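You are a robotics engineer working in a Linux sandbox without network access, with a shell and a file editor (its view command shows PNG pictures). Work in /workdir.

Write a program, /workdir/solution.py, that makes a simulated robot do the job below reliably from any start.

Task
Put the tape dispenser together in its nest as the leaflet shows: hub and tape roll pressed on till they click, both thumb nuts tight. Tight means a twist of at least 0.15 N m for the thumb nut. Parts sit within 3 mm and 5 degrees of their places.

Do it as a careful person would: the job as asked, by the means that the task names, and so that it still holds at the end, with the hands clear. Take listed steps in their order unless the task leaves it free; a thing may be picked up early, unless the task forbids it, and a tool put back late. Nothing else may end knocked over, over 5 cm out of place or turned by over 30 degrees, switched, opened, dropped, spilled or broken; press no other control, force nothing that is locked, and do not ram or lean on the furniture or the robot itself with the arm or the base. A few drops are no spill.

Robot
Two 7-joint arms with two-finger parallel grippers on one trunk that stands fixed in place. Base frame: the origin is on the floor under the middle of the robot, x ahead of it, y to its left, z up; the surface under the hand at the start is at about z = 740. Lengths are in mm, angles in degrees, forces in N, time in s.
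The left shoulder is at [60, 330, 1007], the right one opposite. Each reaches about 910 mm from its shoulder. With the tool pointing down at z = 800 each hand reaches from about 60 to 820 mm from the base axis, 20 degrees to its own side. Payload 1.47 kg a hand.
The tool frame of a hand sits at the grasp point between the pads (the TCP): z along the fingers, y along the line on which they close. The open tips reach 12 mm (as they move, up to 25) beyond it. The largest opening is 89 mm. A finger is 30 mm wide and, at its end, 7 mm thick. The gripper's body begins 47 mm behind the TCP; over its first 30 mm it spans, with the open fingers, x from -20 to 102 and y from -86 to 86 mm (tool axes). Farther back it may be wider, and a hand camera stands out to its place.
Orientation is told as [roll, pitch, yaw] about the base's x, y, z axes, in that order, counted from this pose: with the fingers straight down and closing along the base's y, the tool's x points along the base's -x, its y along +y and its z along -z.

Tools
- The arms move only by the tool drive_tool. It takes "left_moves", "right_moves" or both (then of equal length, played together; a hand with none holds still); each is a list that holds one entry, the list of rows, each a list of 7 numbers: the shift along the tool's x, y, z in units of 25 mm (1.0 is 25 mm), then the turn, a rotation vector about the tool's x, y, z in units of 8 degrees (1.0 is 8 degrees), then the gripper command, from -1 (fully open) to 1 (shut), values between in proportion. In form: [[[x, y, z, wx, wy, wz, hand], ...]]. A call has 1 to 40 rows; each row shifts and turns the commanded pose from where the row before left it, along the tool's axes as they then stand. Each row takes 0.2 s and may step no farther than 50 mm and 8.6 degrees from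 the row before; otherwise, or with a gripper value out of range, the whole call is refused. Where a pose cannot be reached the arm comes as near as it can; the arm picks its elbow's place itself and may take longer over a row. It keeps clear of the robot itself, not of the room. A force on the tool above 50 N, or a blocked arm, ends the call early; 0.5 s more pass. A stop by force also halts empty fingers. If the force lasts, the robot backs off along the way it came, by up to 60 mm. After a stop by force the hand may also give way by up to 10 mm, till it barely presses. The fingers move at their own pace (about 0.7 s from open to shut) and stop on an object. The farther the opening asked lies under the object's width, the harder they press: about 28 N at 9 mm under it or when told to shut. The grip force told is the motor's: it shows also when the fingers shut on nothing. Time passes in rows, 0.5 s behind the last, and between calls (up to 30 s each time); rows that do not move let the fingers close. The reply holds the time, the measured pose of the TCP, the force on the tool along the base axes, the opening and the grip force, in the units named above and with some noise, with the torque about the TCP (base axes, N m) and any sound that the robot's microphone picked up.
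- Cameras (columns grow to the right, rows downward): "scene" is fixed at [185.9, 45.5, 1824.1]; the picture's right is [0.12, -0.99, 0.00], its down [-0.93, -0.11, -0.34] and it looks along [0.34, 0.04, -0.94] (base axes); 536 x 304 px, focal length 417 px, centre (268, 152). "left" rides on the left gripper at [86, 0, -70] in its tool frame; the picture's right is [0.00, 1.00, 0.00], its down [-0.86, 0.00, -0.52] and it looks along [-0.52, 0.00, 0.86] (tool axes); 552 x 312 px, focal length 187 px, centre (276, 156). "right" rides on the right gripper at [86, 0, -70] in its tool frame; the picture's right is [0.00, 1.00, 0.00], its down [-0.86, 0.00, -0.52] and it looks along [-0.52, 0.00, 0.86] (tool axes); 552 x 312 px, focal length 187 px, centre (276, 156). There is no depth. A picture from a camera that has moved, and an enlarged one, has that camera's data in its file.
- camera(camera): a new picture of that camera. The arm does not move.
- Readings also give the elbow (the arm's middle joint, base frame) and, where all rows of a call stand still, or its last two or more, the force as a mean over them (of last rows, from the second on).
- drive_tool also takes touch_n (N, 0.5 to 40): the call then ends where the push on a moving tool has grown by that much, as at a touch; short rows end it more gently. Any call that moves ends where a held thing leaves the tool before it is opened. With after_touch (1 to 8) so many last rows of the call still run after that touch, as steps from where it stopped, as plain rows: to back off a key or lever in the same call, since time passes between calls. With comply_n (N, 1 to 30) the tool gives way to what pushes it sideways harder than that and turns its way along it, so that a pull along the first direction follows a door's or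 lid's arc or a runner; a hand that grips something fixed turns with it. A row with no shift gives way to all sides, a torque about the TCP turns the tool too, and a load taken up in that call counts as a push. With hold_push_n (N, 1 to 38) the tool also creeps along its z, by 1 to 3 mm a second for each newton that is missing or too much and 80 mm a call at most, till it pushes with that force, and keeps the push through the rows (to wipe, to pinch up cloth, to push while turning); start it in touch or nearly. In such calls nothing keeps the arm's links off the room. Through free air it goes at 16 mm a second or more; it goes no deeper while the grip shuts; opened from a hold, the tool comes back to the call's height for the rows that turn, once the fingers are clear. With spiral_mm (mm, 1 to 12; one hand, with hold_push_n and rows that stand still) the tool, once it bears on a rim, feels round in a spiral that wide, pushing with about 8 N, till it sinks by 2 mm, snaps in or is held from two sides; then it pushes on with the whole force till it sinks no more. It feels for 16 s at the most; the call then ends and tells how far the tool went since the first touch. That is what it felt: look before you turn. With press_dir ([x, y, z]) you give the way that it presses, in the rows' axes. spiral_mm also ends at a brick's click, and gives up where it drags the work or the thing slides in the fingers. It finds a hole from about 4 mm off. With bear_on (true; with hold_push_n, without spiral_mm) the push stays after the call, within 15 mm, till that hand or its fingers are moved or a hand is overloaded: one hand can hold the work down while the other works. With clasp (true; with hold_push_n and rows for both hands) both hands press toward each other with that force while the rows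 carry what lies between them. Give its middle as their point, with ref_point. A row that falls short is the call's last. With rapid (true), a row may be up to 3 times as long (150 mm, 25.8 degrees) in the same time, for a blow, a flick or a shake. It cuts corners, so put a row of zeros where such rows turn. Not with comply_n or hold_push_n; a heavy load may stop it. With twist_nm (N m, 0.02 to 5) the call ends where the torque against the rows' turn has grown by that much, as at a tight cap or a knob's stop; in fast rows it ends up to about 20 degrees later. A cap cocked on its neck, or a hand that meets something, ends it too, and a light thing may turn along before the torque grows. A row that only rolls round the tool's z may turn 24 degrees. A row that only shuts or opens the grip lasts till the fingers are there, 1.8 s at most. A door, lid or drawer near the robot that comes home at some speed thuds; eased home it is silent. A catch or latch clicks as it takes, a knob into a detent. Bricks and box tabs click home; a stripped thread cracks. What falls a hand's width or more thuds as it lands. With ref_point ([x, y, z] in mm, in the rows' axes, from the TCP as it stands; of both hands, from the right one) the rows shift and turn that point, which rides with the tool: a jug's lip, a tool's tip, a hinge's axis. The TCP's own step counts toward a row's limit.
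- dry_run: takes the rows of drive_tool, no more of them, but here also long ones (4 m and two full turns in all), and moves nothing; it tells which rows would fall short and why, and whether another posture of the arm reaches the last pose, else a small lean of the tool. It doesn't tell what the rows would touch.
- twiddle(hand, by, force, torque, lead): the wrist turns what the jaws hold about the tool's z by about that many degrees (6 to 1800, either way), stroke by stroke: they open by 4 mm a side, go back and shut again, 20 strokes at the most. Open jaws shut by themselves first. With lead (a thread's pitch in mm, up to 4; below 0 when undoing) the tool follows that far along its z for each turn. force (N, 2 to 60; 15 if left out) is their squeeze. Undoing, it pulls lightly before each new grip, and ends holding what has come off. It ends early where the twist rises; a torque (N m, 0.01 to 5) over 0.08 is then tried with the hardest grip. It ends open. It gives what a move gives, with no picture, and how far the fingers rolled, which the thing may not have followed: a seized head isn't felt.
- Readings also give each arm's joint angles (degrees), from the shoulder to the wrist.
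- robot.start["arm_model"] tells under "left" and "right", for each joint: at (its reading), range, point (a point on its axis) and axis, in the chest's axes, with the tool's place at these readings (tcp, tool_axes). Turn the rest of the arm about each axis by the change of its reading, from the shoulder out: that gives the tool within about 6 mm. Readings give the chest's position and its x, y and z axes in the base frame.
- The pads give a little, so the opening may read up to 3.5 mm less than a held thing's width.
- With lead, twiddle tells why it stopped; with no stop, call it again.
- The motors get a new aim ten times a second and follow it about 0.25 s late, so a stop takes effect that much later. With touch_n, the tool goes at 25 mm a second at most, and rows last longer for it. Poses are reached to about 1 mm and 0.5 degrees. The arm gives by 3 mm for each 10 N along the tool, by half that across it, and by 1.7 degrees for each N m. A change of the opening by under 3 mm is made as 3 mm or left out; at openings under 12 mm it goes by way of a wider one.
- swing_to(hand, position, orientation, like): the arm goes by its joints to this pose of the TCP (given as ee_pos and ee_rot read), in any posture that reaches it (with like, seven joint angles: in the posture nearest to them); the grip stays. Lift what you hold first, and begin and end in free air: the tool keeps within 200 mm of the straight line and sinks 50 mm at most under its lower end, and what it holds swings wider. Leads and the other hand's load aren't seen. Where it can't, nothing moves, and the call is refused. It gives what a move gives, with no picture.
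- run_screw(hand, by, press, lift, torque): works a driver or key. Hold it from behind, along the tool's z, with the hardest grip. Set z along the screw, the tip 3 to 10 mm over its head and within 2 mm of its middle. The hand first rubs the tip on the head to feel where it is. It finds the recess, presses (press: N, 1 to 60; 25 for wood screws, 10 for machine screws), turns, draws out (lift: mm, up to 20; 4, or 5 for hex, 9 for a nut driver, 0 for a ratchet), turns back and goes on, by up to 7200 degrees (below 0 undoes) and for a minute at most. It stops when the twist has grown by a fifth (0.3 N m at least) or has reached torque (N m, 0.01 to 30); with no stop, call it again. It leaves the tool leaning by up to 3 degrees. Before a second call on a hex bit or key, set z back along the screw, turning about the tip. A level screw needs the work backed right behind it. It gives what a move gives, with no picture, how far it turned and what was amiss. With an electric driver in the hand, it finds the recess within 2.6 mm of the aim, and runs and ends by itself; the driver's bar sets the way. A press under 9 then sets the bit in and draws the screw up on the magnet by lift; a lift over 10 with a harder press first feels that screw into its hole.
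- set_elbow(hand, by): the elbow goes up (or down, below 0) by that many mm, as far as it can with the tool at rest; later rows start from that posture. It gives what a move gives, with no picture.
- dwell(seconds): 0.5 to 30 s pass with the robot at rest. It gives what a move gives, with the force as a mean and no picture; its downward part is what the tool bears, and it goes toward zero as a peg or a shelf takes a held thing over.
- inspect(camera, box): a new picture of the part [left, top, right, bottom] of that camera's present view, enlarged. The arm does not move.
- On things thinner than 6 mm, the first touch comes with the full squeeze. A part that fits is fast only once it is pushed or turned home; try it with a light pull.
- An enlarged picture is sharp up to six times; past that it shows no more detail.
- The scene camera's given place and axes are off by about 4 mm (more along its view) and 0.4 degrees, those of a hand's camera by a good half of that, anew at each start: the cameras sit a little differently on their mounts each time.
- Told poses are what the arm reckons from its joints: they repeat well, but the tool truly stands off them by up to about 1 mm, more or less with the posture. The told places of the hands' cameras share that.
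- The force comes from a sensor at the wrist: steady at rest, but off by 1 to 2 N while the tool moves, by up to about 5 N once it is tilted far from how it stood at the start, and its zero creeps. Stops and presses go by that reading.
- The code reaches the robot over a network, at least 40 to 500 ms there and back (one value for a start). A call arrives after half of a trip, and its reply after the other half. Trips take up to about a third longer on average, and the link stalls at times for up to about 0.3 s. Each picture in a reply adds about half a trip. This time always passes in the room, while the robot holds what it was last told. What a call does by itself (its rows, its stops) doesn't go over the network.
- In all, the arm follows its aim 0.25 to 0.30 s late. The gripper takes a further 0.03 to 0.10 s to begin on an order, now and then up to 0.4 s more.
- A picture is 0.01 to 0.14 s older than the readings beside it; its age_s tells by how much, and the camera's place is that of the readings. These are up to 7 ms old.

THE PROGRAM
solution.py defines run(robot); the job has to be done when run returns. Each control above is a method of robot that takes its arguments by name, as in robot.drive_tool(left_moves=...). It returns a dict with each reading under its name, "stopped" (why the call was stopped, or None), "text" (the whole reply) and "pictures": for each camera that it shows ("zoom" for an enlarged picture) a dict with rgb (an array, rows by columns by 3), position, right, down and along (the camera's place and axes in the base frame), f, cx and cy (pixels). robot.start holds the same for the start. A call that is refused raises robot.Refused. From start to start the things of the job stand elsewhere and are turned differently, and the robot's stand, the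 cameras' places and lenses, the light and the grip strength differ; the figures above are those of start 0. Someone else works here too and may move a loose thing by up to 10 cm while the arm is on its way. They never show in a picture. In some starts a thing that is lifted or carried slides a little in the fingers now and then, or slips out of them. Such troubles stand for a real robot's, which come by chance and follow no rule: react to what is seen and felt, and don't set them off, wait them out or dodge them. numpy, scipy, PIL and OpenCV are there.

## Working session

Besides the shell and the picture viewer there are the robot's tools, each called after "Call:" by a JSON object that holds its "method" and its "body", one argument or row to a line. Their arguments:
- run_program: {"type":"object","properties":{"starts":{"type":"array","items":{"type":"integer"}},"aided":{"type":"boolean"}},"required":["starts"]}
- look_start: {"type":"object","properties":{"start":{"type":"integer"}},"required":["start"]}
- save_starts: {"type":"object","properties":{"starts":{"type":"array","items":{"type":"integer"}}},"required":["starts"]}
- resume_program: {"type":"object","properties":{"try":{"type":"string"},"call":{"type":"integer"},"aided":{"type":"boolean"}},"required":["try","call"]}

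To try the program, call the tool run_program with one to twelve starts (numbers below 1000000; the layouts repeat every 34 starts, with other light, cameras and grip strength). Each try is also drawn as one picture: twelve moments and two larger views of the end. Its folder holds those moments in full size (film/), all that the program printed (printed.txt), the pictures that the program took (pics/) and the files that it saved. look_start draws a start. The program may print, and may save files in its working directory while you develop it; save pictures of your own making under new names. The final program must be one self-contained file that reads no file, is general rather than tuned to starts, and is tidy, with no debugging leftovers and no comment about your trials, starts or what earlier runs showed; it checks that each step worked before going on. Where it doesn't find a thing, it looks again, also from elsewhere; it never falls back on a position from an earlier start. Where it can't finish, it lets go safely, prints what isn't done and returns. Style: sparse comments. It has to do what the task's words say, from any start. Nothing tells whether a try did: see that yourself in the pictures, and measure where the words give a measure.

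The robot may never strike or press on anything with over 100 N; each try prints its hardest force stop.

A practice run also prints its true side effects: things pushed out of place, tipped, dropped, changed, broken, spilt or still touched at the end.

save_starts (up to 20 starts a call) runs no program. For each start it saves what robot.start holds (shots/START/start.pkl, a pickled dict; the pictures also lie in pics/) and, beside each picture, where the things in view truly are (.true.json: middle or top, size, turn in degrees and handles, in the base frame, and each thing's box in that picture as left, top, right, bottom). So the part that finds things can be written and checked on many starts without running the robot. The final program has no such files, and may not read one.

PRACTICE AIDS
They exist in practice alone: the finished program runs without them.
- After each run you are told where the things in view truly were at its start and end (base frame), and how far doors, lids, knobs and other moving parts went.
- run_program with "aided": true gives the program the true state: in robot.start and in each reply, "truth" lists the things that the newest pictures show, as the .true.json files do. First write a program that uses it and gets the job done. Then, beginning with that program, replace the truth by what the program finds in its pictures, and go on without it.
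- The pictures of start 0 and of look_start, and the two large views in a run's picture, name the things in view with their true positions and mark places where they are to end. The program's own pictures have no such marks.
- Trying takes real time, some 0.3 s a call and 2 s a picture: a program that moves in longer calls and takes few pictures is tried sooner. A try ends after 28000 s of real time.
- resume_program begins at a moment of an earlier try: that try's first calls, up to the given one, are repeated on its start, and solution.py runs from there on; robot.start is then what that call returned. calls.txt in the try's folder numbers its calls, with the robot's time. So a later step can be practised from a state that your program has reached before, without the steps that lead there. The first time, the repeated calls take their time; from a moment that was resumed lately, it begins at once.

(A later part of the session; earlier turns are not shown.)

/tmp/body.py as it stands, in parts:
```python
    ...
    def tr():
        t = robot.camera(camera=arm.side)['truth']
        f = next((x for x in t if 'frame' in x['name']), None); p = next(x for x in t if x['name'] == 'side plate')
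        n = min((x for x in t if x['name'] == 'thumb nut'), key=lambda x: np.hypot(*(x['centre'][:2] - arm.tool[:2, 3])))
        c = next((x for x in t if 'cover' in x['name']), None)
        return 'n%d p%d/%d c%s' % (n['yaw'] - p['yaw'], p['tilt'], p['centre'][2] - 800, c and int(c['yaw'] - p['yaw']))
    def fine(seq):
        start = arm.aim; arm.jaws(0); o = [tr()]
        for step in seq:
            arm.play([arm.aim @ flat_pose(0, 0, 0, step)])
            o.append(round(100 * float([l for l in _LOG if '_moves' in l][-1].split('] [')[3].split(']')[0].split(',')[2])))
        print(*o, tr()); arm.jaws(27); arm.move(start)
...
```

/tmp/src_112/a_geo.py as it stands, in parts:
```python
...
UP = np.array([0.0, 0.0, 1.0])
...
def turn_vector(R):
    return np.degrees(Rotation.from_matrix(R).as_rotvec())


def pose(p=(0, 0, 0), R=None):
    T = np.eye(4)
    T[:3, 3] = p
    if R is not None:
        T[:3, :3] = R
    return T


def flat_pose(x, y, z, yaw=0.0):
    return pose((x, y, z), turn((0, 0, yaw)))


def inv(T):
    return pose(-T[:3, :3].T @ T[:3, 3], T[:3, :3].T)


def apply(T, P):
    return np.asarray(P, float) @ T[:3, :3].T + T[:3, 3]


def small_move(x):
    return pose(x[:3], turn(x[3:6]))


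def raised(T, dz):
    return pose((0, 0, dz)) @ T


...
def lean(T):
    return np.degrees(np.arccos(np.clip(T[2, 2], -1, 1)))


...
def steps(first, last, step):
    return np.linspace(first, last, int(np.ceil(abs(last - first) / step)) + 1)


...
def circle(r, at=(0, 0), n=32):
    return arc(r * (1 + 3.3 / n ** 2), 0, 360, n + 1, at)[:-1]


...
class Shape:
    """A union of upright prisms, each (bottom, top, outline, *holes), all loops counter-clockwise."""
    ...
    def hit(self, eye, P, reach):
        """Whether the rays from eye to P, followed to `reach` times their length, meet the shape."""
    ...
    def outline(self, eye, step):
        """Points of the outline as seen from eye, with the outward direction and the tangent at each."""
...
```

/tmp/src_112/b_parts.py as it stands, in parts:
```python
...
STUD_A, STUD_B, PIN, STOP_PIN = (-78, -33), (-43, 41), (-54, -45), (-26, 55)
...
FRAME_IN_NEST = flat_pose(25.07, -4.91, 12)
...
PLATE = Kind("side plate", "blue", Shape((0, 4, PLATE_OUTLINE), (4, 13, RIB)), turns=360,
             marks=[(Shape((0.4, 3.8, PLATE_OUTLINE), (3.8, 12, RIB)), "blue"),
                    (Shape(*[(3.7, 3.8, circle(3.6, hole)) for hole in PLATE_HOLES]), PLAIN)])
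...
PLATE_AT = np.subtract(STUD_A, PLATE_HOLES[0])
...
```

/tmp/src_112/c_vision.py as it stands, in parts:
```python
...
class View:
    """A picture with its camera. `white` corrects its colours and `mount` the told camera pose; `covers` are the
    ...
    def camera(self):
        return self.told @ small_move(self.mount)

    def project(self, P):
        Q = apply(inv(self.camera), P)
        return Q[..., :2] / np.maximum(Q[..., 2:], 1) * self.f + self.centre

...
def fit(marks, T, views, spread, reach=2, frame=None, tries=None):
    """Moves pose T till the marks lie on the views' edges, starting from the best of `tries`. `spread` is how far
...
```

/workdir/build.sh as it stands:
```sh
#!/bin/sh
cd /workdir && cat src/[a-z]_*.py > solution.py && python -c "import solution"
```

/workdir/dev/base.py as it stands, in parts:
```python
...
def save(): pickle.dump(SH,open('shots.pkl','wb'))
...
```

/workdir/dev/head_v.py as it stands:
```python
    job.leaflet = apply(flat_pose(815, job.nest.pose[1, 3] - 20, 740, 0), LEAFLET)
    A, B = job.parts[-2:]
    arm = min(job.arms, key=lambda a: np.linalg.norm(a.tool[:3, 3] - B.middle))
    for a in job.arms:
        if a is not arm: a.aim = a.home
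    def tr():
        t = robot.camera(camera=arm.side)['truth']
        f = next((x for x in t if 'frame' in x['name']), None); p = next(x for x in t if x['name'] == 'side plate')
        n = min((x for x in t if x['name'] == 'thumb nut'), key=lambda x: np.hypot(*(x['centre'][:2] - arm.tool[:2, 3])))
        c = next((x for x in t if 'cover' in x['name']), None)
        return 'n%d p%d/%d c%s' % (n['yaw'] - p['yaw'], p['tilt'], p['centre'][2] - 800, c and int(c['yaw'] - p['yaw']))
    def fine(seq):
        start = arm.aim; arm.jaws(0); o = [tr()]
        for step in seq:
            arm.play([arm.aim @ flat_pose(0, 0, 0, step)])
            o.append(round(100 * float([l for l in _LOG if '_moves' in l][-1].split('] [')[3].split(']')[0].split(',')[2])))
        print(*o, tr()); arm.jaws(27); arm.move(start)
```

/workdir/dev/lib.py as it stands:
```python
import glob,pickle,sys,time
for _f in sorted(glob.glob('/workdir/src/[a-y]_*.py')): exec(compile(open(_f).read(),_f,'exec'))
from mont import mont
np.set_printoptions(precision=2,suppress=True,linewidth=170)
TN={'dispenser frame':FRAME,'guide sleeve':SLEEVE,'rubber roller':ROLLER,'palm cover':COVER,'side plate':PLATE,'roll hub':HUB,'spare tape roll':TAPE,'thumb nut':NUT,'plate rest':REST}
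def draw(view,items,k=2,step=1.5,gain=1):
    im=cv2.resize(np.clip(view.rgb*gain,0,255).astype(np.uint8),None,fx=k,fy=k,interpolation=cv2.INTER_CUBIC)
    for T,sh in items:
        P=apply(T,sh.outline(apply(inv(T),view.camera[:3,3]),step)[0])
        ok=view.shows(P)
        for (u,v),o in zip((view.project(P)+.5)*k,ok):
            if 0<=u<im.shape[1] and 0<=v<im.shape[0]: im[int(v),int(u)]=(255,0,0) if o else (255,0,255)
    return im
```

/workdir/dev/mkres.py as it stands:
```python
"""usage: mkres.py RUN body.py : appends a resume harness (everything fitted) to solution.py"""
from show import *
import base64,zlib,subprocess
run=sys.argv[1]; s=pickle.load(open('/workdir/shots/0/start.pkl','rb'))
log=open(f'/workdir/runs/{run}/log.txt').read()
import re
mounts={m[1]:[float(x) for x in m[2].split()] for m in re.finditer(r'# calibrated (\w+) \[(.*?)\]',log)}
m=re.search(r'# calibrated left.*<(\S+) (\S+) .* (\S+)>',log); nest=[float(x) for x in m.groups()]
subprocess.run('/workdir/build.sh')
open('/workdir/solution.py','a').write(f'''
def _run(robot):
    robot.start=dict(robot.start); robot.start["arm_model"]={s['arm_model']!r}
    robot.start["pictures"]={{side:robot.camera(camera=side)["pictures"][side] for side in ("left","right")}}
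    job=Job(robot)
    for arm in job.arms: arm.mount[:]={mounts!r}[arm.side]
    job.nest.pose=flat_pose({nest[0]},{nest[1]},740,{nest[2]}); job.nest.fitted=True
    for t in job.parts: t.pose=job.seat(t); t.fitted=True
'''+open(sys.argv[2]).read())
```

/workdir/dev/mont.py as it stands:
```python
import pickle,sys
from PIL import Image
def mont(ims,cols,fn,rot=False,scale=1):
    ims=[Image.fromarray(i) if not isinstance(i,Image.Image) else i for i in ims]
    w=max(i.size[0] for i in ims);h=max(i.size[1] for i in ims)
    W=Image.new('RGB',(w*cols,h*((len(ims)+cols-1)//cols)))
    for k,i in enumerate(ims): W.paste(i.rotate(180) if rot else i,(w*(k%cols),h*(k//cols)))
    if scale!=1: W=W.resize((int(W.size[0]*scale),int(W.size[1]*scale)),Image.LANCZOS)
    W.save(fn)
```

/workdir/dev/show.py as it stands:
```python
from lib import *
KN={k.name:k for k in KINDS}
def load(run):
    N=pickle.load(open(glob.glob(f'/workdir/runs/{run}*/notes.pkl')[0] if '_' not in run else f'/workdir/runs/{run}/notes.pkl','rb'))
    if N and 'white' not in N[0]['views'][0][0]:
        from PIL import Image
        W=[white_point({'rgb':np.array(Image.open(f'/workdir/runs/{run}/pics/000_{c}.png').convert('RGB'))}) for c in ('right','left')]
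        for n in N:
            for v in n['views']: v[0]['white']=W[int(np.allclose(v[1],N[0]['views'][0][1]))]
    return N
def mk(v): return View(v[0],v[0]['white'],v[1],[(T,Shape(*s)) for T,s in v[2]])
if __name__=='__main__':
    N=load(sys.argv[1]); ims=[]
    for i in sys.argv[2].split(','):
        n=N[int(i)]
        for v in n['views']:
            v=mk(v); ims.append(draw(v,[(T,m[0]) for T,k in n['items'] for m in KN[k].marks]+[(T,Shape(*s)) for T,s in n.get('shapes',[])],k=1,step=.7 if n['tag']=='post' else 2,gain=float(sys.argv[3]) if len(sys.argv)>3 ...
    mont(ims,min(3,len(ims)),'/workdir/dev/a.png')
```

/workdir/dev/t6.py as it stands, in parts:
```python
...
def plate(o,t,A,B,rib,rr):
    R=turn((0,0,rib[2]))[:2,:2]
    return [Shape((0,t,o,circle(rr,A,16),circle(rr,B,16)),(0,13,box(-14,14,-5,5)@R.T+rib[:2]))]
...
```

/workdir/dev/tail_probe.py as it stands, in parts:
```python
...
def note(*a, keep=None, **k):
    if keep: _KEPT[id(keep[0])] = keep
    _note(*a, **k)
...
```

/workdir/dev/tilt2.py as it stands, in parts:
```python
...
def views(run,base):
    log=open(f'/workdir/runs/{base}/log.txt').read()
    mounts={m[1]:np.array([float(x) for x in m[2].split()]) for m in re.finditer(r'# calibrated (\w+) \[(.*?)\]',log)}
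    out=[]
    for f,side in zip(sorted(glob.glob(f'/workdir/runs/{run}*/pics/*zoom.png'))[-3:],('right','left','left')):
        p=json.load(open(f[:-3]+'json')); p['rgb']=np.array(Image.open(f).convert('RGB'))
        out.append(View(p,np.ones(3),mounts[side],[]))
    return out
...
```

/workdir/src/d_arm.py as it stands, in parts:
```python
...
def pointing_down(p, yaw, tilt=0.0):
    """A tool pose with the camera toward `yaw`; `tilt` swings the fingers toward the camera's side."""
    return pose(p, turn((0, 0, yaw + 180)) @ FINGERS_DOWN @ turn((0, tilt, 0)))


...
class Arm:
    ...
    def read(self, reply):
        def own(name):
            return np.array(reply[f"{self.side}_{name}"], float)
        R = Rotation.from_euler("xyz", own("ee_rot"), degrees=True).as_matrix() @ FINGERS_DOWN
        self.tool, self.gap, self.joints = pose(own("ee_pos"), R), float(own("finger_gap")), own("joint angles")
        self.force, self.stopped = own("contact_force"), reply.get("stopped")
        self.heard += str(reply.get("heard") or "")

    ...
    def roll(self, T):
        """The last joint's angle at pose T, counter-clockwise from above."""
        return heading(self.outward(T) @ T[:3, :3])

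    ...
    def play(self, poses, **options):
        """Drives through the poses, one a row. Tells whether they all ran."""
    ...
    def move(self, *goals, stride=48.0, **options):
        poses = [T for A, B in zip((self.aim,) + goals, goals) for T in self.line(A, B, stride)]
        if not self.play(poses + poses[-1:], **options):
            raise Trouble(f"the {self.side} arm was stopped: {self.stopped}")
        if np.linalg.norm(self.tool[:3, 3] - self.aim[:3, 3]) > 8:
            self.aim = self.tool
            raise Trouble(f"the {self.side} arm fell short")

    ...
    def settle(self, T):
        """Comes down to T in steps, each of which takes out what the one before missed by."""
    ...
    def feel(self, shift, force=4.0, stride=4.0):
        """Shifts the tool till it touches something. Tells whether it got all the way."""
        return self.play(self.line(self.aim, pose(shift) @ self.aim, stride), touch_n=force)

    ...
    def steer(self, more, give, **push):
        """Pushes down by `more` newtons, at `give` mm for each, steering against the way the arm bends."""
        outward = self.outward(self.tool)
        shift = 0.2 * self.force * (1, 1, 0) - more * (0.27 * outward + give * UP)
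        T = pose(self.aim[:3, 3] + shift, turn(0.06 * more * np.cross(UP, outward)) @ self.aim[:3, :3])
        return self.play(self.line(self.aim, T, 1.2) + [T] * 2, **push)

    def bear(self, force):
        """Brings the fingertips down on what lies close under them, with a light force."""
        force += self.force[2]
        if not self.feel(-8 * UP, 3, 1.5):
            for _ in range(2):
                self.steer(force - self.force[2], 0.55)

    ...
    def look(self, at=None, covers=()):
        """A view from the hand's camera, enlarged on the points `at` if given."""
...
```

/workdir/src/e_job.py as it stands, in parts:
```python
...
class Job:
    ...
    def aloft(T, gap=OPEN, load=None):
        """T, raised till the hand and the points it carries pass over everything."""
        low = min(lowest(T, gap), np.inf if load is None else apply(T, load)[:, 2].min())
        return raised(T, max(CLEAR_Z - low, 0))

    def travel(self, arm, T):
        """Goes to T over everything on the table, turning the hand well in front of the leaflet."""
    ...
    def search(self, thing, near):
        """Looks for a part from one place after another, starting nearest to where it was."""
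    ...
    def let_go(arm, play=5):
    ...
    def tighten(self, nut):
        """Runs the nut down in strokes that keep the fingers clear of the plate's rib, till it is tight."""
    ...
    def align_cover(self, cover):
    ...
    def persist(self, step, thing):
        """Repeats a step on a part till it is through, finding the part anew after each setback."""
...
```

Call:
{"method": "resume_program", "body": {
  "try": "116_start204",
  "call": 770
}}

```text
start 204: the program ran to its end; ended at 1215 s after 40 calls; force stops 0; side effects: none; picture: runs/119_start204/film.png
truly, at the start (base frame, mm): dispenser frame middle [442.0, 372.0, 776.0], turned 23.0 degrees; guide sleeve middle [660.0, 329.0, 765.0], turned 39.0 degrees; rubber roller middle [737.0, 173.0, 765.0], turned -19.0 degrees; palm cover middle [714.0, -111.0, 765.0], turned -177.0 degrees; side plate middle [755.0, -233.0, 746.0], turned 87.0 degrees; roll hub middle [448.0, 120.0, 759.0], turned 40.0 degrees; spare tape roll middle [507.0, -72.0, 764.0], turned -115.0 degrees; thumb nut middle [607.0, -115.0, 746.0], turned -11.0 degrees; thumb nut middle [607.0, -63.0, 746.0], turned 28.0 degrees; plate rest middle [710.0, -30.0, 747.0], turned -90.0 degrees
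truly, at the end (base frame, mm): dispenser frame middle [593.0, 141.0, 789.0], turned -89.0 degrees; guide sleeve middle [544.0, 168.0, 783.0], turned 8.0 degrees; rubber roller middle [557.0, 193.0, 783.0], turned 43.0 degrees; palm cover middle [628.0, 115.0, 783.0], turned -90.0 degrees; side plate middle [593.0, 181.0, 815.0], turned -89.0 degrees; roll hub middle [591.0, 115.0, 777.0], turned 40.0 degrees; spare tape roll middle [591.0, 115.0, 784.0], turned -99.0 degrees; thumb nut middle [556.0, 192.0, 818.0], turned 11.0 degrees; thumb nut middle [631.0, 159.0, 819.0], turned 111.0 degrees; plate rest middle [710.0, -30.0, 747.0], turned -90.0 degrees; dispenser leaflet middle [906.0, 82.0, 873.0], turned -89.0 degrees
# cover <0.1 -2.7 0.0|0.0 0.0 -2.8> [0.95] @1
# nudge <-0.3 2.8 0.7|-0.3 0.1 0.4> [-5.30 0.20 1.10]
# cover <-0.0 -2.0 -0.1|0.0 0.0 -2.3> [0.94] @3
# nudge <-0.6 2.7 0.4|-0.4 -0.2 0.3> [-6.80 -0.40 2.00]
# cover <0.1 -1.0 -0.0|0.0 0.0 -1.1> [0.93] @5
# seated <0.2 -0.1 -0.0|0.0 -0.0 0.0> <-0.1 0.6 0.2|-0.0 -0.0 1.5> 1.96 [0.88 0.89 0.88] @
```

```bash
cd /workdir/dev; grep -B6 -m1 '^# bear' ../runs/116_start204/log.txt | cut -c1-110; cat head_v.py - > /tmp/body.py <<'EOF'
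    arm.asked_gap = 27
    print(tr())
    job.let_go(arm)
    job.align_cover(job.cover)
    jaws = Arm.jaws
    def jaws2(self, gap):
        jaws(self, gap)
        if gap == 27: print(tr(), end=' | ')
    Arm.jaws = jaws2
    B.turned = 2177
    job.tighten(B); print()
    job.persist(job.touch_up, job.plate)
    print(*[l[:90] for l in _LOG if l.startswith(('# nudge <', '# cover', '# seated'))], sep='\n')
EOF
python mkres.py 116_start204 /tmp/body.py
```

```text
695 drive_tool left_moves=1 -> t=1015.5 [630.5,157.3,841.6] [-0.1,-0.1,-127.2] [0.0,-0.3,-0.9] [0.05,0.01,0.01
696 drive_tool left_moves=2 -> t=1016.5 [630.5,157.3,841.8] [-0.1,-0.1,-124.6] [0.1,-0.4,-0.4] [0.07,0.02,0.01
697 drive_tool left_moves=11 -> t=1019.4 [631.3,157.9,841.9] [0.1,0.1,171.8] [0.0,-0.3,-0.6] [0.05,0.0,0.0] 26
698 drive_tool left_moves=7 touch_n=3 -> t=1021.1 [631.0,157.6,837.8] [0.1,0.0,171.8] [0.0,-0.4,0.1] [0.08,0.0
699 drive_tool left_moves=8 -> t=1023.4 [630.5,157.4,837.4] [-0.3,-0.1,171.8] [2.0,-0.5,4.2] [0.16,0.0,-0.02] 
700 drive_tool left_moves=6 -> t=1025.2 [630.4,157.5,837.5] [-0.4,0.0,171.8] [1.0,-0.2,7.1] [0.23,0.05,-0.02] 
# bear [-0.04 -0.25 -3.82] [1.00 0.10 7.70]
```

Call:
{"method": "resume_program", "body": {
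  "try": "116_start204",
  "call": 696,
  "aided": true
}}

```text
start 204: the program ran to its end; ended at 1327 s after 203 calls; force stops 0; side effects: none; picture: runs/120_start204/film.png
truly, at the start (base frame, mm): dispenser frame middle [442.0, 372.0, 776.0], turned 23.0 degrees; guide sleeve middle [660.0, 329.0, 765.0], turned 39.0 degrees; rubber roller middle [737.0, 173.0, 765.0], turned -19.0 degrees; palm cover middle [714.0, -111.0, 765.0], turned -177.0 degrees; side plate middle [755.0, -233.0, 746.0], turned 87.0 degrees; roll hub middle [448.0, 120.0, 759.0], turned 40.0 degrees; spare tape roll middle [507.0, -72.0, 764.0], turned -115.0 degrees; thumb nut middle [607.0, -115.0, 746.0], turned -11.0 degrees; thumb nut middle [607.0, -63.0, 746.0], turned 28.0 degrees; plate rest middle [710.0, -30.0, 747.0], turned -90.0 degrees
truly, at the end (base frame, mm): dispenser frame middle [593.0, 141.0, 788.0], turned -89.0 degrees; guide sleeve middle [544.0, 169.0, 783.0], turned 7.0 degrees; rubber roller middle [556.0, 193.0, 783.0], turned 43.0 degrees; palm cover middle [629.0, 116.0, 783.0], turned -89.0 degrees; side plate middle [593.0, 181.0, 815.0], turned -89.0 degrees; roll hub middle [591.0, 115.0, 777.0], turned 40.0 degrees; spare tape roll middle [591.0, 115.0, 784.0], turned -99.0 degrees; thumb nut middle [556.0, 192.0, 818.0], turned 12.0 degrees; thumb nut middle [631.0, 159.0, 819.0], turned 77.0 degrees; plate rest middle [710.0, -30.0, 747.0], turned -90.0 degrees; dispenser leaflet middle [906.0, 82.0, 873.0], turned -89.0 degrees
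n-19 p3/15 c-3
n-23 p3/15 c0 | n-23 p4/15 c0 | n-46 p4/15 c-1 | n-70 p2/15 c-3 | n268 p2/15 c-3 | n246 p2/15 c-3 | n224 p2/15 c-3 | n202 p2/15 c-3 | n180 p2/15 c-3 | n165 p2/15 c-3 | n163 p2/15 c-3 | n163 p2/15 c-3 | n166 p5/15 c-3 | n166 p5/15 c-3 | n166 p5/15 c-3 | n166 p5/15 c-3 | 
# cover <-0.1 -2.6 -0.1|0.0 0.0 -3.1> [0.94] @1
# nudge <0.2 -0.1 0.0|0.4 0.1 0.3> [0.00 -0.40 -0.80]
# cover <0.1 0.1 0.0|-0.0 0.0 0.2> [0.93] @3
# seated <0.0 0.1 0.0|0.0 0.0 0.0> <0.4 0.3 0.2|-0.1 -0.1 1.2> 1.69 [0.88 0.89 0.88] @4
# seated <0.2 -0.0 0.1|0.0 -0.0 0.0> <0.4 0.1 0.1|-0.1 0.1 0.6> 0.98 [0.88 0.89 0.88] @6
# cover <-0.1 -2.5 -0.0|0.0 0.0 -2.9> [0.95] @9
# nudge <-0.1 2.6 -0.2|-0.3 -0.0 -0.1> [-5.80 0.00 0.20]
# cover <-0.0 -1.8 -0.1|0.0 0.0 -1.9> [0.94] @11
# nudge <-0.3 3.1 0.9|-0.2 -0.0 0.1> [-6.60 -0.60 0.70]
# cover <-0.1 -1.1 -0.0|0.0 0.0 -1.4> [0.93] @13
# nudge <0.0 2.9 1.2|-0.3 -0.2 0.0> [-7.70 -1.10 1.40]
# cover <-0.0 -0.1 0.0|0.0 -0.0 0.0> [0.93] @15
# seated <-0.1 0.3 -0.0|0.0 -0.0 0.0> <-0.1 0.6 0.1|-0.0 -0.0 1.5> 1.97 [0.88 0.89 0.88] @
```

```bash
cd /workdir/dev; for r in 094 095 096 086; do awk '/^def _run/{f=1} f' ../runs/${r}_start180/solution.py | tail -n 7 | cut -c1-170; cut -c1-200 ../runs/${r}_start180/printed.txt | tr '\n' ' ' | cut -c1-700; echo; ls ../runs/${r}_start180/pics/*zoom.png | wc -l; echo; done; python tilt2.py 042_start180 094 095; python - <<'E'
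import glob,json
f=sorted(glob.glob('/workdir/runs/118_start204/pics/*zoom*'))[-4:]; print(f)
f=glob.glob('/workdir/shots/0/pics/*right*.true.json')[0]
t=json.load(open(f)); t=t if isinstance(t,list) else t[list(t)[0]]
print([x for x in t if 'plate' in x['name']][:1])
E
```

```text
        return f0
    job.let_go(R)
    for h in (250, 290, 325):
        try:
            side_cam(L, (557, 93, 811), h, 190); L.look(np.array([(557, 93, 812.)])); L.look(np.array([(557, 93, 812.), (631, 58, 812), (545, 100, 800), (645, 55, 825)]))
        except Trouble as e: print(h, e)
        L.move(job.aloft(L.aim))

6

        return f0
    job.let_go(R)
    for p, h, d in (((557, 93, 809), 290, 170), ((557, 93, 809), 325, 170), ((631, 58, 809), 250, 200), ((631, 58, 809), 275, 200)):
        try:
            side_cam(L, p, h, d); L.look(np.array([p]) + (0, 0, 4.))
        except Trouble as e: print(h, e)
        L.move(job.aloft(L.aim))
250 the left arm was stopped: stopped in row 2 (left hand): the force on the tool changed by as much as was asked (hand on the other arm); the commanded pose now lies on the row's line, as far along a 

3

        side_cam(R, (631, 58, 811), 75, 260); R.look(np.array([(628, 60, 814.)]))
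        R.move(job.aloft(R.aim)); R.asked_gap = 29; R.move(pose((0, -120, 60)) @ first, raised(first, 30)); R.settle(raised(first, 16)); R.feel(-16 * UP)
    hold(L, 12); snap()
    for _ in range(3):
        for _ in range(2): turn_by(2, 16)
        snap()
    L.move(raised(L.aim, 12)); print(truth()); snap()
hold [-0.7  0.4 11.1] [582.5 111.4 840.4] 2116(1,15) 2132(1,15):-1 2148(1,15):0 2164(2,15):-2 2180(2,15):-2 2196(2,15):1 2211(2,15):2 2228(2,15):5 2244(2,15):4 2260(2,15):1 2275(2,15):2 2292(2,15):4 2308(2,15):4 2306(5,15) 

5

    first = pointing_down(R.tool[:3, 3] + 3 * UP, 65)
    R.move(first)
    st.update(s=1990, arm=R, first=first); truth()
    side_cam(L, (631, 58, 812), 250, 260)
    def snap(): L.look(np.array([(631, 58, 814.)]))
    turn_by(1, -90); snap(); turn_by(1, 90); snap()
    for _ in range(10): turn_by(1, 30); snap()
1900(1,16):2 1990(1,16):-2 2020(1,16):-2 2049(1,16):-1 2079(2,16):-2 2109(2,16):-1 2139(3,16):-3 2169(3,16):-2 2199(3,16):-2 2229(4,17):-2 2259(4,17):5 2286(4,17):8 

12

094 [809.78 809.68 809.66 809.62 809.6  809.6  811.02 811.14] [811.9  811.94 811.96 811.98] roll -3.11
095 [810.58 811.06 809.62 809.9  812.24 813.16 813.74 815.02] [813.56 811.02 815.02 812.08] roll -1.45
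['/workdir/runs/118_start204/pics/915_zoom.json', '/workdir/runs/118_start204/pics/915_zoom.png', '/workdir/runs/118_start204/pics/918_zoom.json', '/workdir/runs/118_start204/pics/918_zoom.png']Traceback (most recent call last):
  File "<stdin>", line 5, in <module>
TypeError: 'float' object is not iterable
```

```bash
cd /workdir/dev; python tilt2.py 042_start180 087 088 089 2>&1 | tail -3; ls ../runs | while read r; do grep -l 'side_cam' ../runs/$r/solution.py >/dev/null 2>&1 && echo -n "$r:$(ls ../runs/$r/pics/*zoom.png 2>/dev/null | wc -l) "; done; echo; python - <<'E'
import glob,json,pickle
s=pickle.load(open('/workdir/shots/0/start.pkl','rb'))
for f in glob.glob('/workdir/shots/0/pics/*.true.json'):
    t=json.load(open(f)); print(f,[k for k in t])
    for k,v in t.items():
        if isinstance(v,list) and v and isinstance(v[0],dict):
            print(str([x for x in v if x['name']=='side plate'])[:700])
E
```

```text
    q=O[i]*(1-t)+O[j]*t; P=apply(F,(*q,0)); z.append(col_edge(V[0],P,809.5,816)); d.append((q-STUD_A)@n)
                                                              ~^^^
IndexError: list index out of range
086_start180:12 087_start180:0 088_start180:0 089_start180:4 090_start180:9 091_start180:7 092_start180:0 093_start180:0 094_start180:6 095_start180:3 096_start180:5 097_start180:0 098_start180:13 099_start180:0 101_start180:13 102_start180:0 103_start180:0 104_start180:0 105_start180:0 106_start180:0 107_start180:0 108_start180:0 109_start180:0 110_start180:0 111_start180:0 113_start180:0 114_start180:0 
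/workdir/shots/0/pics/000_scene.true.json ['time_s', 'things']
[{'name': 'side plate', 'centre': [755.0, -233.0, 746.0], 'size': [64.0, 91.0, 13.0], 'yaw': 87.0, 'tilt': 0, 'foot_top_z': [740.0, 753.0], 'box': [372, 95, 395, 122]}]
/workdir/shots/0/pics/000_right.true.json ['time_s', 'things']
[{'name': 'side plate', 'centre': [755.0, -233.0, 746.0], 'size': [64.0, 91.0, 13.0], 'yaw': 87.0, 'tilt': 0, 'foot_top_z': [740.0, 753.0], 'box': [225, 208, 245, 229]}]
/workdir/shots/0/pics/000_left.true.json ['time_s', 'things']
[{'name': 'side plate', 'centre': [755.0, -233.0, 746.0], 'size': [64.0, 91.0, 13.0], 'yaw': 87.0, 'tilt': 0, 'foot_top_z': [740.0, 753.0], 'box': [128, 194, 145, 217]}]
```

```bash
cd /workdir/dev; cat head_v.py - > /tmp/body.py <<'EOF'
    L, R = job.arms
    arm.asked_gap = 27; first = arm.tool @ flat_pose(0, 0, 0, 70)
    target = apply(job.plate.pose, (0, 0, 3))
    def measure(tag):
        job.let_go(arm); views = []
        for a, hs in ((L, (250, 320)), (R, (75, 25))):
            job.travel(a, pointing_down(target + (-40, 120 * a.sign, 130), 90 * a.sign))
            for h in hs:
                eye = target - 210 * np.array([np.cos(np.radians(h)), np.sin(np.radians(h)), -0.25])
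                T = pointing_down(eye, h + 180, -36) @ pose(-a.eye[:3, 3])
                try:
                    a.move(job.aloft(T)); views.append(a.look(apply(job.plate.pose, PLATE.body.corners)))
                except Trouble as e: print(h, e)
            a.move(pointing_down(target + (-40, 120 * a.sign, 130), 90 * a.sign))
        note(tag, views=views)
    def undo(to, step):
        job.travel(arm, job.aloft(first)); arm.asked_gap = 29; arm.settle(raised(first, 16)); arm.feel(-16 * UP)
        for k in range(14):
            s = tr(); print(s, end=' | ')
            if 'p%d' % to in s: break
            start = arm.aim; arm.jaws(0); arm.play([arm.aim @ flat_pose(0, 0, a / 360, a) for a in steps(0, -step, 3)]); arm.jaws(27); arm.move(start)
        print()
    measure('deep'); undo(4, 12); measure('t45'); undo(3, 12); measure('t35')
EOF
python mkres.py 116_start204 /tmp/body.py; sed -n '/^def fit(/,/^def /p' ../src/c_vision.py ../src/a_geo.py
```

```text
def fit(marks, T, views, spread, reach=2, frame=None, tries=None):
    """Moves pose T till the marks lie on the views' edges, starting from the best of `tries`. `spread` is how far
    it is likely off along and about the axes of `frame`. Gives the pose and how well it agrees with each view."""
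    frame = T if frame is None else frame
    local, spread, x = inv(frame) @ T, np.maximum(spread, 1e-3), np.zeros(6)
    if tries is not None:
        moves = np.tile(np.eye(4), (len(tries), 1, 1))
        moves[:, :3, 3], moves[:, :3, :3] = tries[:, :3], Rotation.from_rotvec(tries[:, 3:], degrees=True).as_matrix()
        scores = sum(agreement(marks, T, view, frame @ moves @ inv(frame)) for view in views)
        x += tries[np.argmax(scores - 0.005 * np.log1p((tries / spread) ** 2).sum(1))]
    for reach in [r for r in (reach, reach, reach / 2, reach / 4) if r > 1] + [1, 0.7, 0.7]:
        moved = frame @ small_move(x)
        rows = [edge_rows(view, moved @ local, marks, reach)[:4] for view in views]
        P, N, off, weight = (np.concatenate(r) for r in zip(*rows))
        x += robust_step(leverage(P, N, moved), off, weight / max(reach / 2, 1), x, np.hypot(spread, x / 2), reach)
    T = frame @ small_move(x) @ local
    return T, np.concatenate([agreement(marks, T, view) for view in views])


def calibrate(mount, nest, views):
```

Call:
{"method": "resume_program", "body": {
  "try": "116_start204",
  "call": 770,
  "aided": true
}}

```text
start 204: the program ran to its end; ended at 1432 s after 200 calls; force stops 0; side effects: none; picture: runs/121_start204/film.png
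truly, at the start (base frame, mm): dispenser frame middle [442.0, 372.0, 776.0], turned 23.0 degrees; guide sleeve middle [660.0, 329.0, 765.0], turned 39.0 degrees; rubber roller middle [737.0, 173.0, 765.0], turned -19.0 degrees; palm cover middle [714.0, -111.0, 765.0], turned -177.0 degrees; side plate middle [755.0, -233.0, 746.0], turned 87.0 degrees; roll hub middle [448.0, 120.0, 759.0], turned 40.0 degrees; spare tape roll middle [507.0, -72.0, 764.0], turned -115.0 degrees; thumb nut middle [607.0, -115.0, 746.0], turned -11.0 degrees; thumb nut middle [607.0, -63.0, 746.0], turned 28.0 degrees; plate rest middle [710.0, -30.0, 747.0], turned -90.0 degrees
truly, at the end (base frame, mm): dispenser frame middle [593.0, 141.0, 788.0], turned -89.0 degrees; guide sleeve middle [544.0, 168.0, 783.0], turned 8.0 degrees; rubber roller middle [556.0, 193.0, 783.0], turned 45.0 degrees; palm cover middle [626.0, 115.0, 783.0], turned -92.0 degrees; side plate middle [593.0, 180.0, 815.0], turned -89.0 degrees; roll hub middle [590.0, 115.0, 777.0], turned 40.0 degrees; spare tape roll middle [590.0, 115.0, 784.0], turned -99.0 degrees; thumb nut middle [556.0, 192.0, 818.0], turned 11.0 degrees; thumb nut middle [631.0, 158.0, 819.0], turned 144.0 degrees; plate rest middle [710.0, -30.0, 747.0], turned -90.0 degrees; dispenser leaflet middle [906.0, 82.0, 873.0], turned -89.0 degrees
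25 the right arm fell short
n200 p5/15 c-3 | n201 p5/15 c-3 | n204 p5/15 c-3 | n205 p5/15 c-3 | n207 p5/15 c-3 | n210 p5/15 c-3 | n212 p5/15 c-3 | n215 p5/15 c-3 | n216 p5/15 c-3 | n218 p5/15 c-3 | n219 p5/15 c-4 | n220 p5/15 c-3 | n221 p5/15 c-3 | n222 p5/15 c-3 | 
25 the right arm fell short
n223 p5/15 c-3 | n224 p5/15 c-4 | n224 p5/15 c-3 | n226 p5/15 c-3 | n226 p5/15 c-3 | n227 p5/15 c-3 | n229 p5/15 c-3 | n230 p5/15 c-3 | n231 p5/15 c-3 | n231 p5/15 c-3 | n231 p5/15 c-3 | n232 p5/15 c-3 | n232 p5/15 c-3 | n233 p5/15 c-3 | 
25 the right arm fell short
```

```bash
cd /workdir/dev; cat > tilt3.py <<'EOF'
from lib import *
import pickle,re
from PIL import Image
log=open(f'/workdir/runs/{sys.argv[1]}/log.txt').read()
m=re.search(r'# calibrated left.*<(\S+) (\S+) .* (\S+)>',log); n=[float(x) for x in m.groups()]
P0=flat_pose(n[0],n[1],740,n[2])@FRAME_IN_NEST@pose((*PLATE_AT,57))
for run in sys.argv[2:]:
  for N in pickle.load(open(glob.glob(f'/workdir/runs/{run}*/notes.pkl')[0],'rb')):
    if not N['tag'].startswith(('deep','t')): continue
    V=[View(p,p['white'],mt,[]) for p,mt,c in N['views']]
    T=P0
    for k in range(3): T,q=fit(PLATE.marks[:1],T,V,(2,2,2,4,4,2),3 if k==0 else 1)
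    D=inv(P0)@T
    print(run,N['tag'],np.round(D[:3,3],2),np.round(turn_vector(D[:3,:3]),2),'tilt %.2f'%lean(T),np.round(q,2))
ims=[]
for v in V:
    im=v.rgb.copy()
    for u in v.project(apply(T,PLATE.marks[0][0].corners)): cv2.circle(im,tuple(np.round(u).astype(int).tolist()),1,(255,0,0),-1)
    ims.append(im)
Image.fromarray(np.vstack(ims).astype(np.uint8)).save('a.png')
EOF
python tilt3.py 116_start204 121
sed -i '$d' /tmp/body.py; sed -i 's/(75, 25)/(75,)/; s/flat_pose(0, 0, 0, 70)/flat_pose(0, 0, 0, 60)/' /tmp/body.py; echo "    measure('t3'); undo(4, -3); measure('t35'); undo(2, 8); measure('t25')" >> /tmp/body.py; python mkres.py 116_start204 /tmp/body.py
```

```text
121 deep [ 0.95  0.26 -0.68] [2.13 4.43 0.09] tilt 4.91 [0.63 0.63 0.66]
121 t45 [ 0.43 -0.51 -0.66] [2.08 4.47 0.57] tilt 4.93 [0.64 0.65 0.63]
121 t35 [ 0.89 -0.37 -0.52] [2.11 4.06 0.3 ] tilt 4.57 [0.62 0.64 0.65]
```

Call:
{"method": "resume_program", "body": {
  "try": "116_start204",
  "call": 696,
  "aided": true
}}

```text
start 204: the program ran to its end; ended at 1181 s after 113 calls; force stops 0; side effects: none; picture: runs/122_start204/film.png
truly, at the start (base frame, mm): dispenser frame middle [442.0, 372.0, 776.0], turned 23.0 degrees; guide sleeve middle [660.0, 329.0, 765.0], turned 39.0 degrees; rubber roller middle [737.0, 173.0, 765.0], turned -19.0 degrees; palm cover middle [714.0, -111.0, 765.0], turned -177.0 degrees; side plate middle [755.0, -233.0, 746.0], turned 87.0 degrees; roll hub middle [448.0, 120.0, 759.0], turned 40.0 degrees; spare tape roll middle [507.0, -72.0, 764.0], turned -115.0 degrees; thumb nut middle [607.0, -115.0, 746.0], turned -11.0 degrees; thumb nut middle [607.0, -63.0, 746.0], turned 28.0 degrees; plate rest middle [710.0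, -30.0, 747.0], turned -90.0 degrees
truly, at the end (base frame, mm): dispenser frame middle [593.0, 140.0, 788.0], turned -89.0 degrees; guide sleeve middle [544.0, 168.0, 783.0], turned 7.0 degrees; rubber roller middle [556.0, 192.0, 783.0], turned 42.0 degrees; palm cover middle [626.0, 114.0, 783.0], turned -93.0 degrees; side plate middle [593.0, 180.0, 815.0], turned -90.0 degrees; roll hub middle [590.0, 114.0, 777.0], turned 40.0 degrees; spare tape roll middle [590.0, 114.0, 784.0], turned -100.0 degrees; thumb nut middle [556.0, 192.0, 818.0], turned 11.0 degrees; thumb nut middle [631.0, 158.0, 819.0], turned -62.0 degrees; plate rest middle [710.0, -30.0, 747.0], turned -90.0 degrees; dispenser leaflet middle [906.0, 82.0, 873.0], turned -89.0 degrees
n-19 p3/15 c-3 | n-21 p3/15 c-3 | n-23 p3/15 c-3 | n-24 p4/15 c-3 | 
n-24 p4/15 c-3 | n-17 p3/15 c-3 | n-10 p3/15 c-3 | n-3 p3/15 c-3 | n4 p3/15 c-3 | n13 p3/15 c-2 | n20 p3/15 c-3 | n28 p2/15 c-3 |
```

View /workdir/dev/a.png

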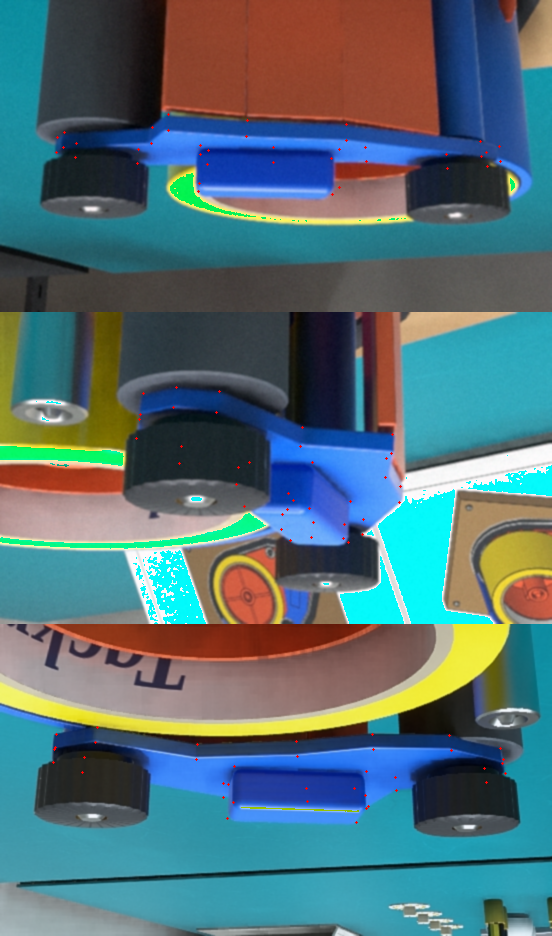

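```bash
cd /workdir/dev; python tilt3.py 116_start204 121 122
```

```text
121 deep [ 0.95  0.26 -0.68] [2.13 4.43 0.09] tilt 4.91 [0.63 0.63 0.66]
121 t45 [ 0.43 -0.51 -0.66] [2.08 4.47 0.57] tilt 4.93 [0.64 0.65 0.63]
121 t35 [ 0.89 -0.37 -0.52] [2.11 4.06 0.3 ] tilt 4.57 [0.62 0.64 0.65]
122 t3 [ 0.85  0.04 -0.73] [1.54 2.4  0.63] tilt 2.85 [0.6  0.62 0.67]
122 t35 [ 0.85  1.15 -0.79] [ 1.51  2.51 -1.27] tilt 2.93 [0.59 0.62 0.65]
122 t25 [ 0.79 -0.17 -0.69] [1.28 1.78 0.29] tilt 2.19 [0.58 0.66 0.66]
```

```bash
cd /workdir/dev; sed -n '/^class View/,/^def agreement/p' ../src/*.py | grep -n -E 'def |self\.[a-z_]+ *(,|=)' | head -20; sed -n '/^def edge_rows/,/^def /p' ../src/c_vision.py; sed -n '/^class Shape/,$p' ../src/a_geo.py | grep -A2 'def '
```

```text
5:    def __init__(self, picture, white, mount, covers):
6:        self.rgb = cv2.GaussianBlur(np.float32(picture["rgb"] / white), (0, 0), 0.7)
7:        self.masks = colour_masks(self.rgb)
8:        self.size = np.array(self.rgb.shape[1::-1])
9:        self.f, self.centre = picture["f"], np.array([picture["cx"], picture["cy"]]) - 0.5
10:        self.told, self.mount, self.covers = camera_pose(picture), mount, list(covers)
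13:    def camera(self):
16:    def project(self, P):
20:    def on_level(self, pixels, z):
26:    def shows(self, P, margin=3):
34:    def grain_lines(self):
36:        gx, gy = (cv2.Sobel(self.rgb, -1, *order) for order in ((1, 0), (0, 1)))
40:    def trace(self, T, shape):
51:    def edges(self, T, shape, inside, reach):
62:        rgb = sample(self.rgb, lines, cv2.INTER_CUBIC)
82:def camera_pose(picture):
87:def edge_rows(view, T, marks, reach):
96:def agreement(marks, T, view, moves=np.eye(4)[None]):
def edge_rows(view, T, marks, reach):
    """Edge measurements of one view: points, directions, offsets, weights, and the share that fits."""
    P, N, off, grain = (np.concatenate(x) for x in zip(*[view.edges(T, *mark, reach) for mark in marks]))
    found = np.isfinite(off)
    share = np.sum(np.abs(off[found]) < 0.3 + 0.7 * grain[found]) / max(len(off), 30)
    P, N, off, grain = P[found], N[found], off[found], grain[found]
    return P, N, off, np.sqrt(16 / max(len(off), 32)) / (0.1 + 0.2 * grain), share


def agreement(marks, T, view, moves=np.eye(4)[None]):
    def __init__(self, *prisms):
        self.source = prisms
        self.prisms = []
--
    def __add__(self, other):
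        return Shape(*self.source, *other.source)

    def hit(self, eye, P, reach):
        """Whether the rays from eye to P, followed to `reach` times their length, meet the shape."""
        D = P - eye
--
    def outline(self, eye, step):
        """Points of the outline as seen from eye, with the outward direction and the tangent at each."""
        first, second, base = [], [], 0
--
    def paint(self, canvas, pixels):
        """Fill the shape's picture, given the pixel of each of its corners."""
        pixels = np.round(pixels * 16).astype(np.int32)
--
    def points(self):
        """Points spread over the walls and tops."""
        out = []
```

```bash
cd /workdir/dev; cat > tilt4.py <<'EOF'
from lib import *
import pickle,re
from PIL import Image
log=open(f'/workdir/runs/{sys.argv[1]}/log.txt').read()
m=re.search(r'# calibrated left.*<(\S+) (\S+) .* (\S+)>',log); n=[float(x) for x in m.groups()]
F=flat_pose(n[0],n[1],740,n[2])@FRAME_IN_NEST; P0=F@pose((*PLATE_AT,57))
S=[]
for run in sys.argv[3:]:
  for N in pickle.load(open(glob.glob(f'/workdir/runs/{run}*/notes.pkl')[0],'rb')):
    if N['tag'].startswith(('deep','t')): S.append((run+N['tag'],[View(p,p['white'],mt,[]) for p,mt,c in N['views']]))
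nuts=Shape(*[(59.5,74,circle(13,s)) for s in (STUD_A,STUD_B)])
def blue(v):
    c=v.rgb; b=(c[...,2]-np.maximum(c[...,1],c[...,0]))/(c[...,2]+25)
    return cv2.GaussianBlur(np.clip(b/0.3,0,1).astype(np.float32),(0,0),1)
def coarse(V):
    T=P0
    for k in range(3): T,q=fit(PLATE.marks[:1],T,V,(2,2,2,4,4,2),3 if k==0 else 1)
    return T
def samp(im,u):
    from scipy.ndimage import map_coordinates
    return map_coordinates(im,[u[:,1],u[:,0]],order=1,mode='nearest')
ref=dict(S)[sys.argv[2]]; T0=coarse(ref); shape=PLATE.marks[0][0]; pts=[]
for v in ref:
    eye=v.camera[:3,3]; P,N,_=shape.outline(apply(inv(T0),eye),0.7)[:3]
    ok=~nuts.hit(apply(inv(F),eye),apply(inv(F)@T0,P),0.999)
    Q=np.vstack([P[ok]+s*N[ok] for s in np.arange(-1,1.01,0.2)]); pts.append((Q,samp(blue(v),v.project(apply(T0,Q)))))
for tag,V in S:
    B=[blue(v) for v in V]; T=coarse(V); o=[]
    for use in ((0,1,2),(0,1),(0,2),(1,2)):
        def res(x): return np.concatenate([samp(B[k],V[k].project(apply(T@small_move(x),pts[k][0])))-pts[k][1] for k in use])
        r=least_squares(res,np.zeros(6),loss='soft_l1',f_scale=0.1,diff_step=None,x_scale=1); U=T@small_move(r.x); o.append('%.2f'%lean(U))
        if len(use)==3: D=inv(P0)@U; c=r.cost
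    print(tag,np.round(D[:3,3],2),np.round(turn_vector(D[:3,:3]),2),'tilt',*o,'cost %.0f'%c)
Image.fromarray(np.clip(np.vstack([np.hstack([dict(S)[t][k].rgb[::-1,::-1] for t in (sys.argv[2],S[0][0])]) for k in (0,1)])*0.8,0,255).astype(np.uint8)).save('a.png')
EOF
python tilt4.py 116_start204 122t35 121 122
```

```text
121deep [ 0.83  0.46 -0.76] [1.98 3.92 0.28] tilt 4.39 4.33 4.26 4.31 cost 30
121t45 [ 0.63 -0.21 -0.71] [1.86 3.65 0.51] tilt 4.10 3.94 4.04 4.03 cost 22
121t35 [ 0.76 -0.29 -0.56] [1.82 3.53 0.49] tilt 3.97 3.85 3.89 3.87 cost 20
122t3 [ 0.77  0.07 -0.73] [1.56 2.63 0.52] tilt 3.06 2.92 2.93 3.08 cost 34
122t35 [ 0.85  1.15 -0.79] [ 1.51  2.51 -1.27] tilt 2.93 2.93 2.93 2.93 cost 0
122t25 [ 0.84 -0.11 -0.69] [1.14 1.52 0.22] tilt 1.90 1.85 1.84 1.88 cost 16
```

View /workdir/dev/a.png

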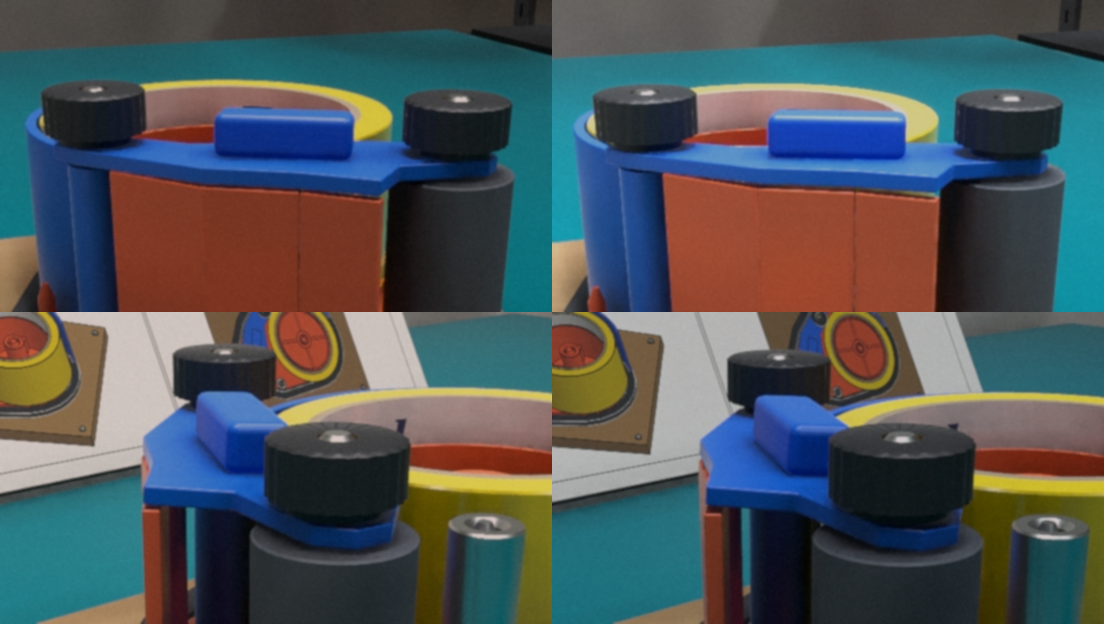

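```bash
cd /workdir/dev; cat head_v.py - > /tmp/body.py <<'EOF'
    arm.asked_gap = 27
    first = min((pointing_down(arm.tool[:3, 3] + (0.6, 0.6, 0), -90 + yaw) for yaw in (82, -98)), key=lambda T: abs(arm.roll(T)))
    arm.move(first)
    def tq(): return round(100 * float([l for l in _LOG if '_moves' in l][-1].split('] [')[3].split(']')[0].split(',')[2]))
    def tw(angle, torque, bear=0, push=0):
        f0 = arm.force
        if bear: arm.bear(bear)
        arm.jaws(0)
        for _ in range(3 * bool(push)): arm.steer(push + f0[2] - arm.force[2], 0.4)
        free = arm.play([arm.aim @ flat_pose(0, 0, a / 360, a) for a in steps(0, angle, 2)], twist_nm=torque)
        a = turn_vector(first[:3, :3].T @ arm.tool[:3, :3])[2]
        s = '%s%d%s:%d' % ('b' * bool(bear) + ('P%d ' % (arm.force - f0)[2]) * bool(push), a, '' if free else '!', tq())
        arm.jaws(27); arm.play([first @ flat_pose(0, 0, 0, b) for b in steps(a, 0, 22)]); arm.aim = raised(arm.aim, 0.5 * (arm.tool - arm.aim)[2, 3])
        return s
    def th():
        s = tr().split(); return '%d %s' % (2100 + (53 - int(s[0][1:])) % 360, s[1])
    print(th(), tw(24, 0.3, 9), tw(24, 0.3, 9), th())
    for k in range(5):
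        o = tw(24, 0.3, 9), tw(8, 0.25, push=13), th(), tw(-8, 0.12), th(); print(*o)
        if '!' in o[3]: break
    for _ in range(4): fine([-1.5] * 12)
EOF
python mkres.py 116_start204 /tmp/body.py
```

```text
(no output)
```

Call:
{"method": "resume_program", "body": {
  "try": "116_start204",
  "call": 696,
  "aided": true
}}

```text
start 204: the program ran to its end; ended at 1137 s after 107 calls; force stops 0; side effects: none; picture: runs/123_start204/film.png
truly, at the start (base frame, mm): dispenser frame middle [442.0, 372.0, 776.0], turned 23.0 degrees; guide sleeve middle [660.0, 329.0, 765.0], turned 39.0 degrees; rubber roller middle [737.0, 173.0, 765.0], turned -19.0 degrees; palm cover middle [714.0, -111.0, 765.0], turned -177.0 degrees; side plate middle [755.0, -233.0, 746.0], turned 87.0 degrees; roll hub middle [448.0, 120.0, 759.0], turned 40.0 degrees; spare tape roll middle [507.0, -72.0, 764.0], turned -115.0 degrees; thumb nut middle [607.0, -115.0, 746.0], turned -11.0 degrees; thumb nut middle [607.0, -63.0, 746.0], turned 28.0 degrees; plate rest middle [710.0, -30.0, 747.0], turned -90.0 degrees
truly, at the end (base frame, mm): dispenser frame middle [593.0, 141.0, 788.0], turned -89.0 degrees; guide sleeve middle [544.0, 168.0, 783.0], turned 8.0 degrees; rubber roller middle [556.0, 193.0, 783.0], turned 43.0 degrees; palm cover middle [626.0, 115.0, 783.0], turned -92.0 degrees; side plate middle [593.0, 181.0, 815.0], turned -89.0 degrees; roll hub middle [591.0, 115.0, 777.0], turned 40.0 degrees; spare tape roll middle [591.0, 115.0, 784.0], turned -99.0 degrees; thumb nut middle [556.0, 192.0, 818.0], turned 11.0 degrees; thumb nut middle [631.0, 159.0, 819.0], turned -115.0 degrees; plate rest middle [710.0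, -30.0, 747.0], turned -90.0 degrees; dispenser leaflet middle [906.0, 82.0, 873.0], turned -89.0 degrees
2172 p3/15 b23:7 b23:11 2219 p4/15
b23:11 P10 7:17 2243 p5/15 -1!:7 2242 p5/15
n-89 p5/15 c-3 -10 -17 -15 -12 -12 -14 -16 -16 -13 -14 -10 -10 n-72 p4/15 c-3
n-72 p4/15 c-3 -6 -8 -8 -9 -6 -6 -7 -10 -6 -7 -6 -7 n-59 p4/15 c-3
n-59 p4/15 c-3 -9 -8 -8 -11 -10 -12 -14 -14 -11 -11 -10 -11 n-42 p4/15 c-3
n-42 p4/15 c-3 -10 -7 -7 -8 -9 -8 -8 -7 -10 -6 -6 -6 n-26 p4/15 c-3
```

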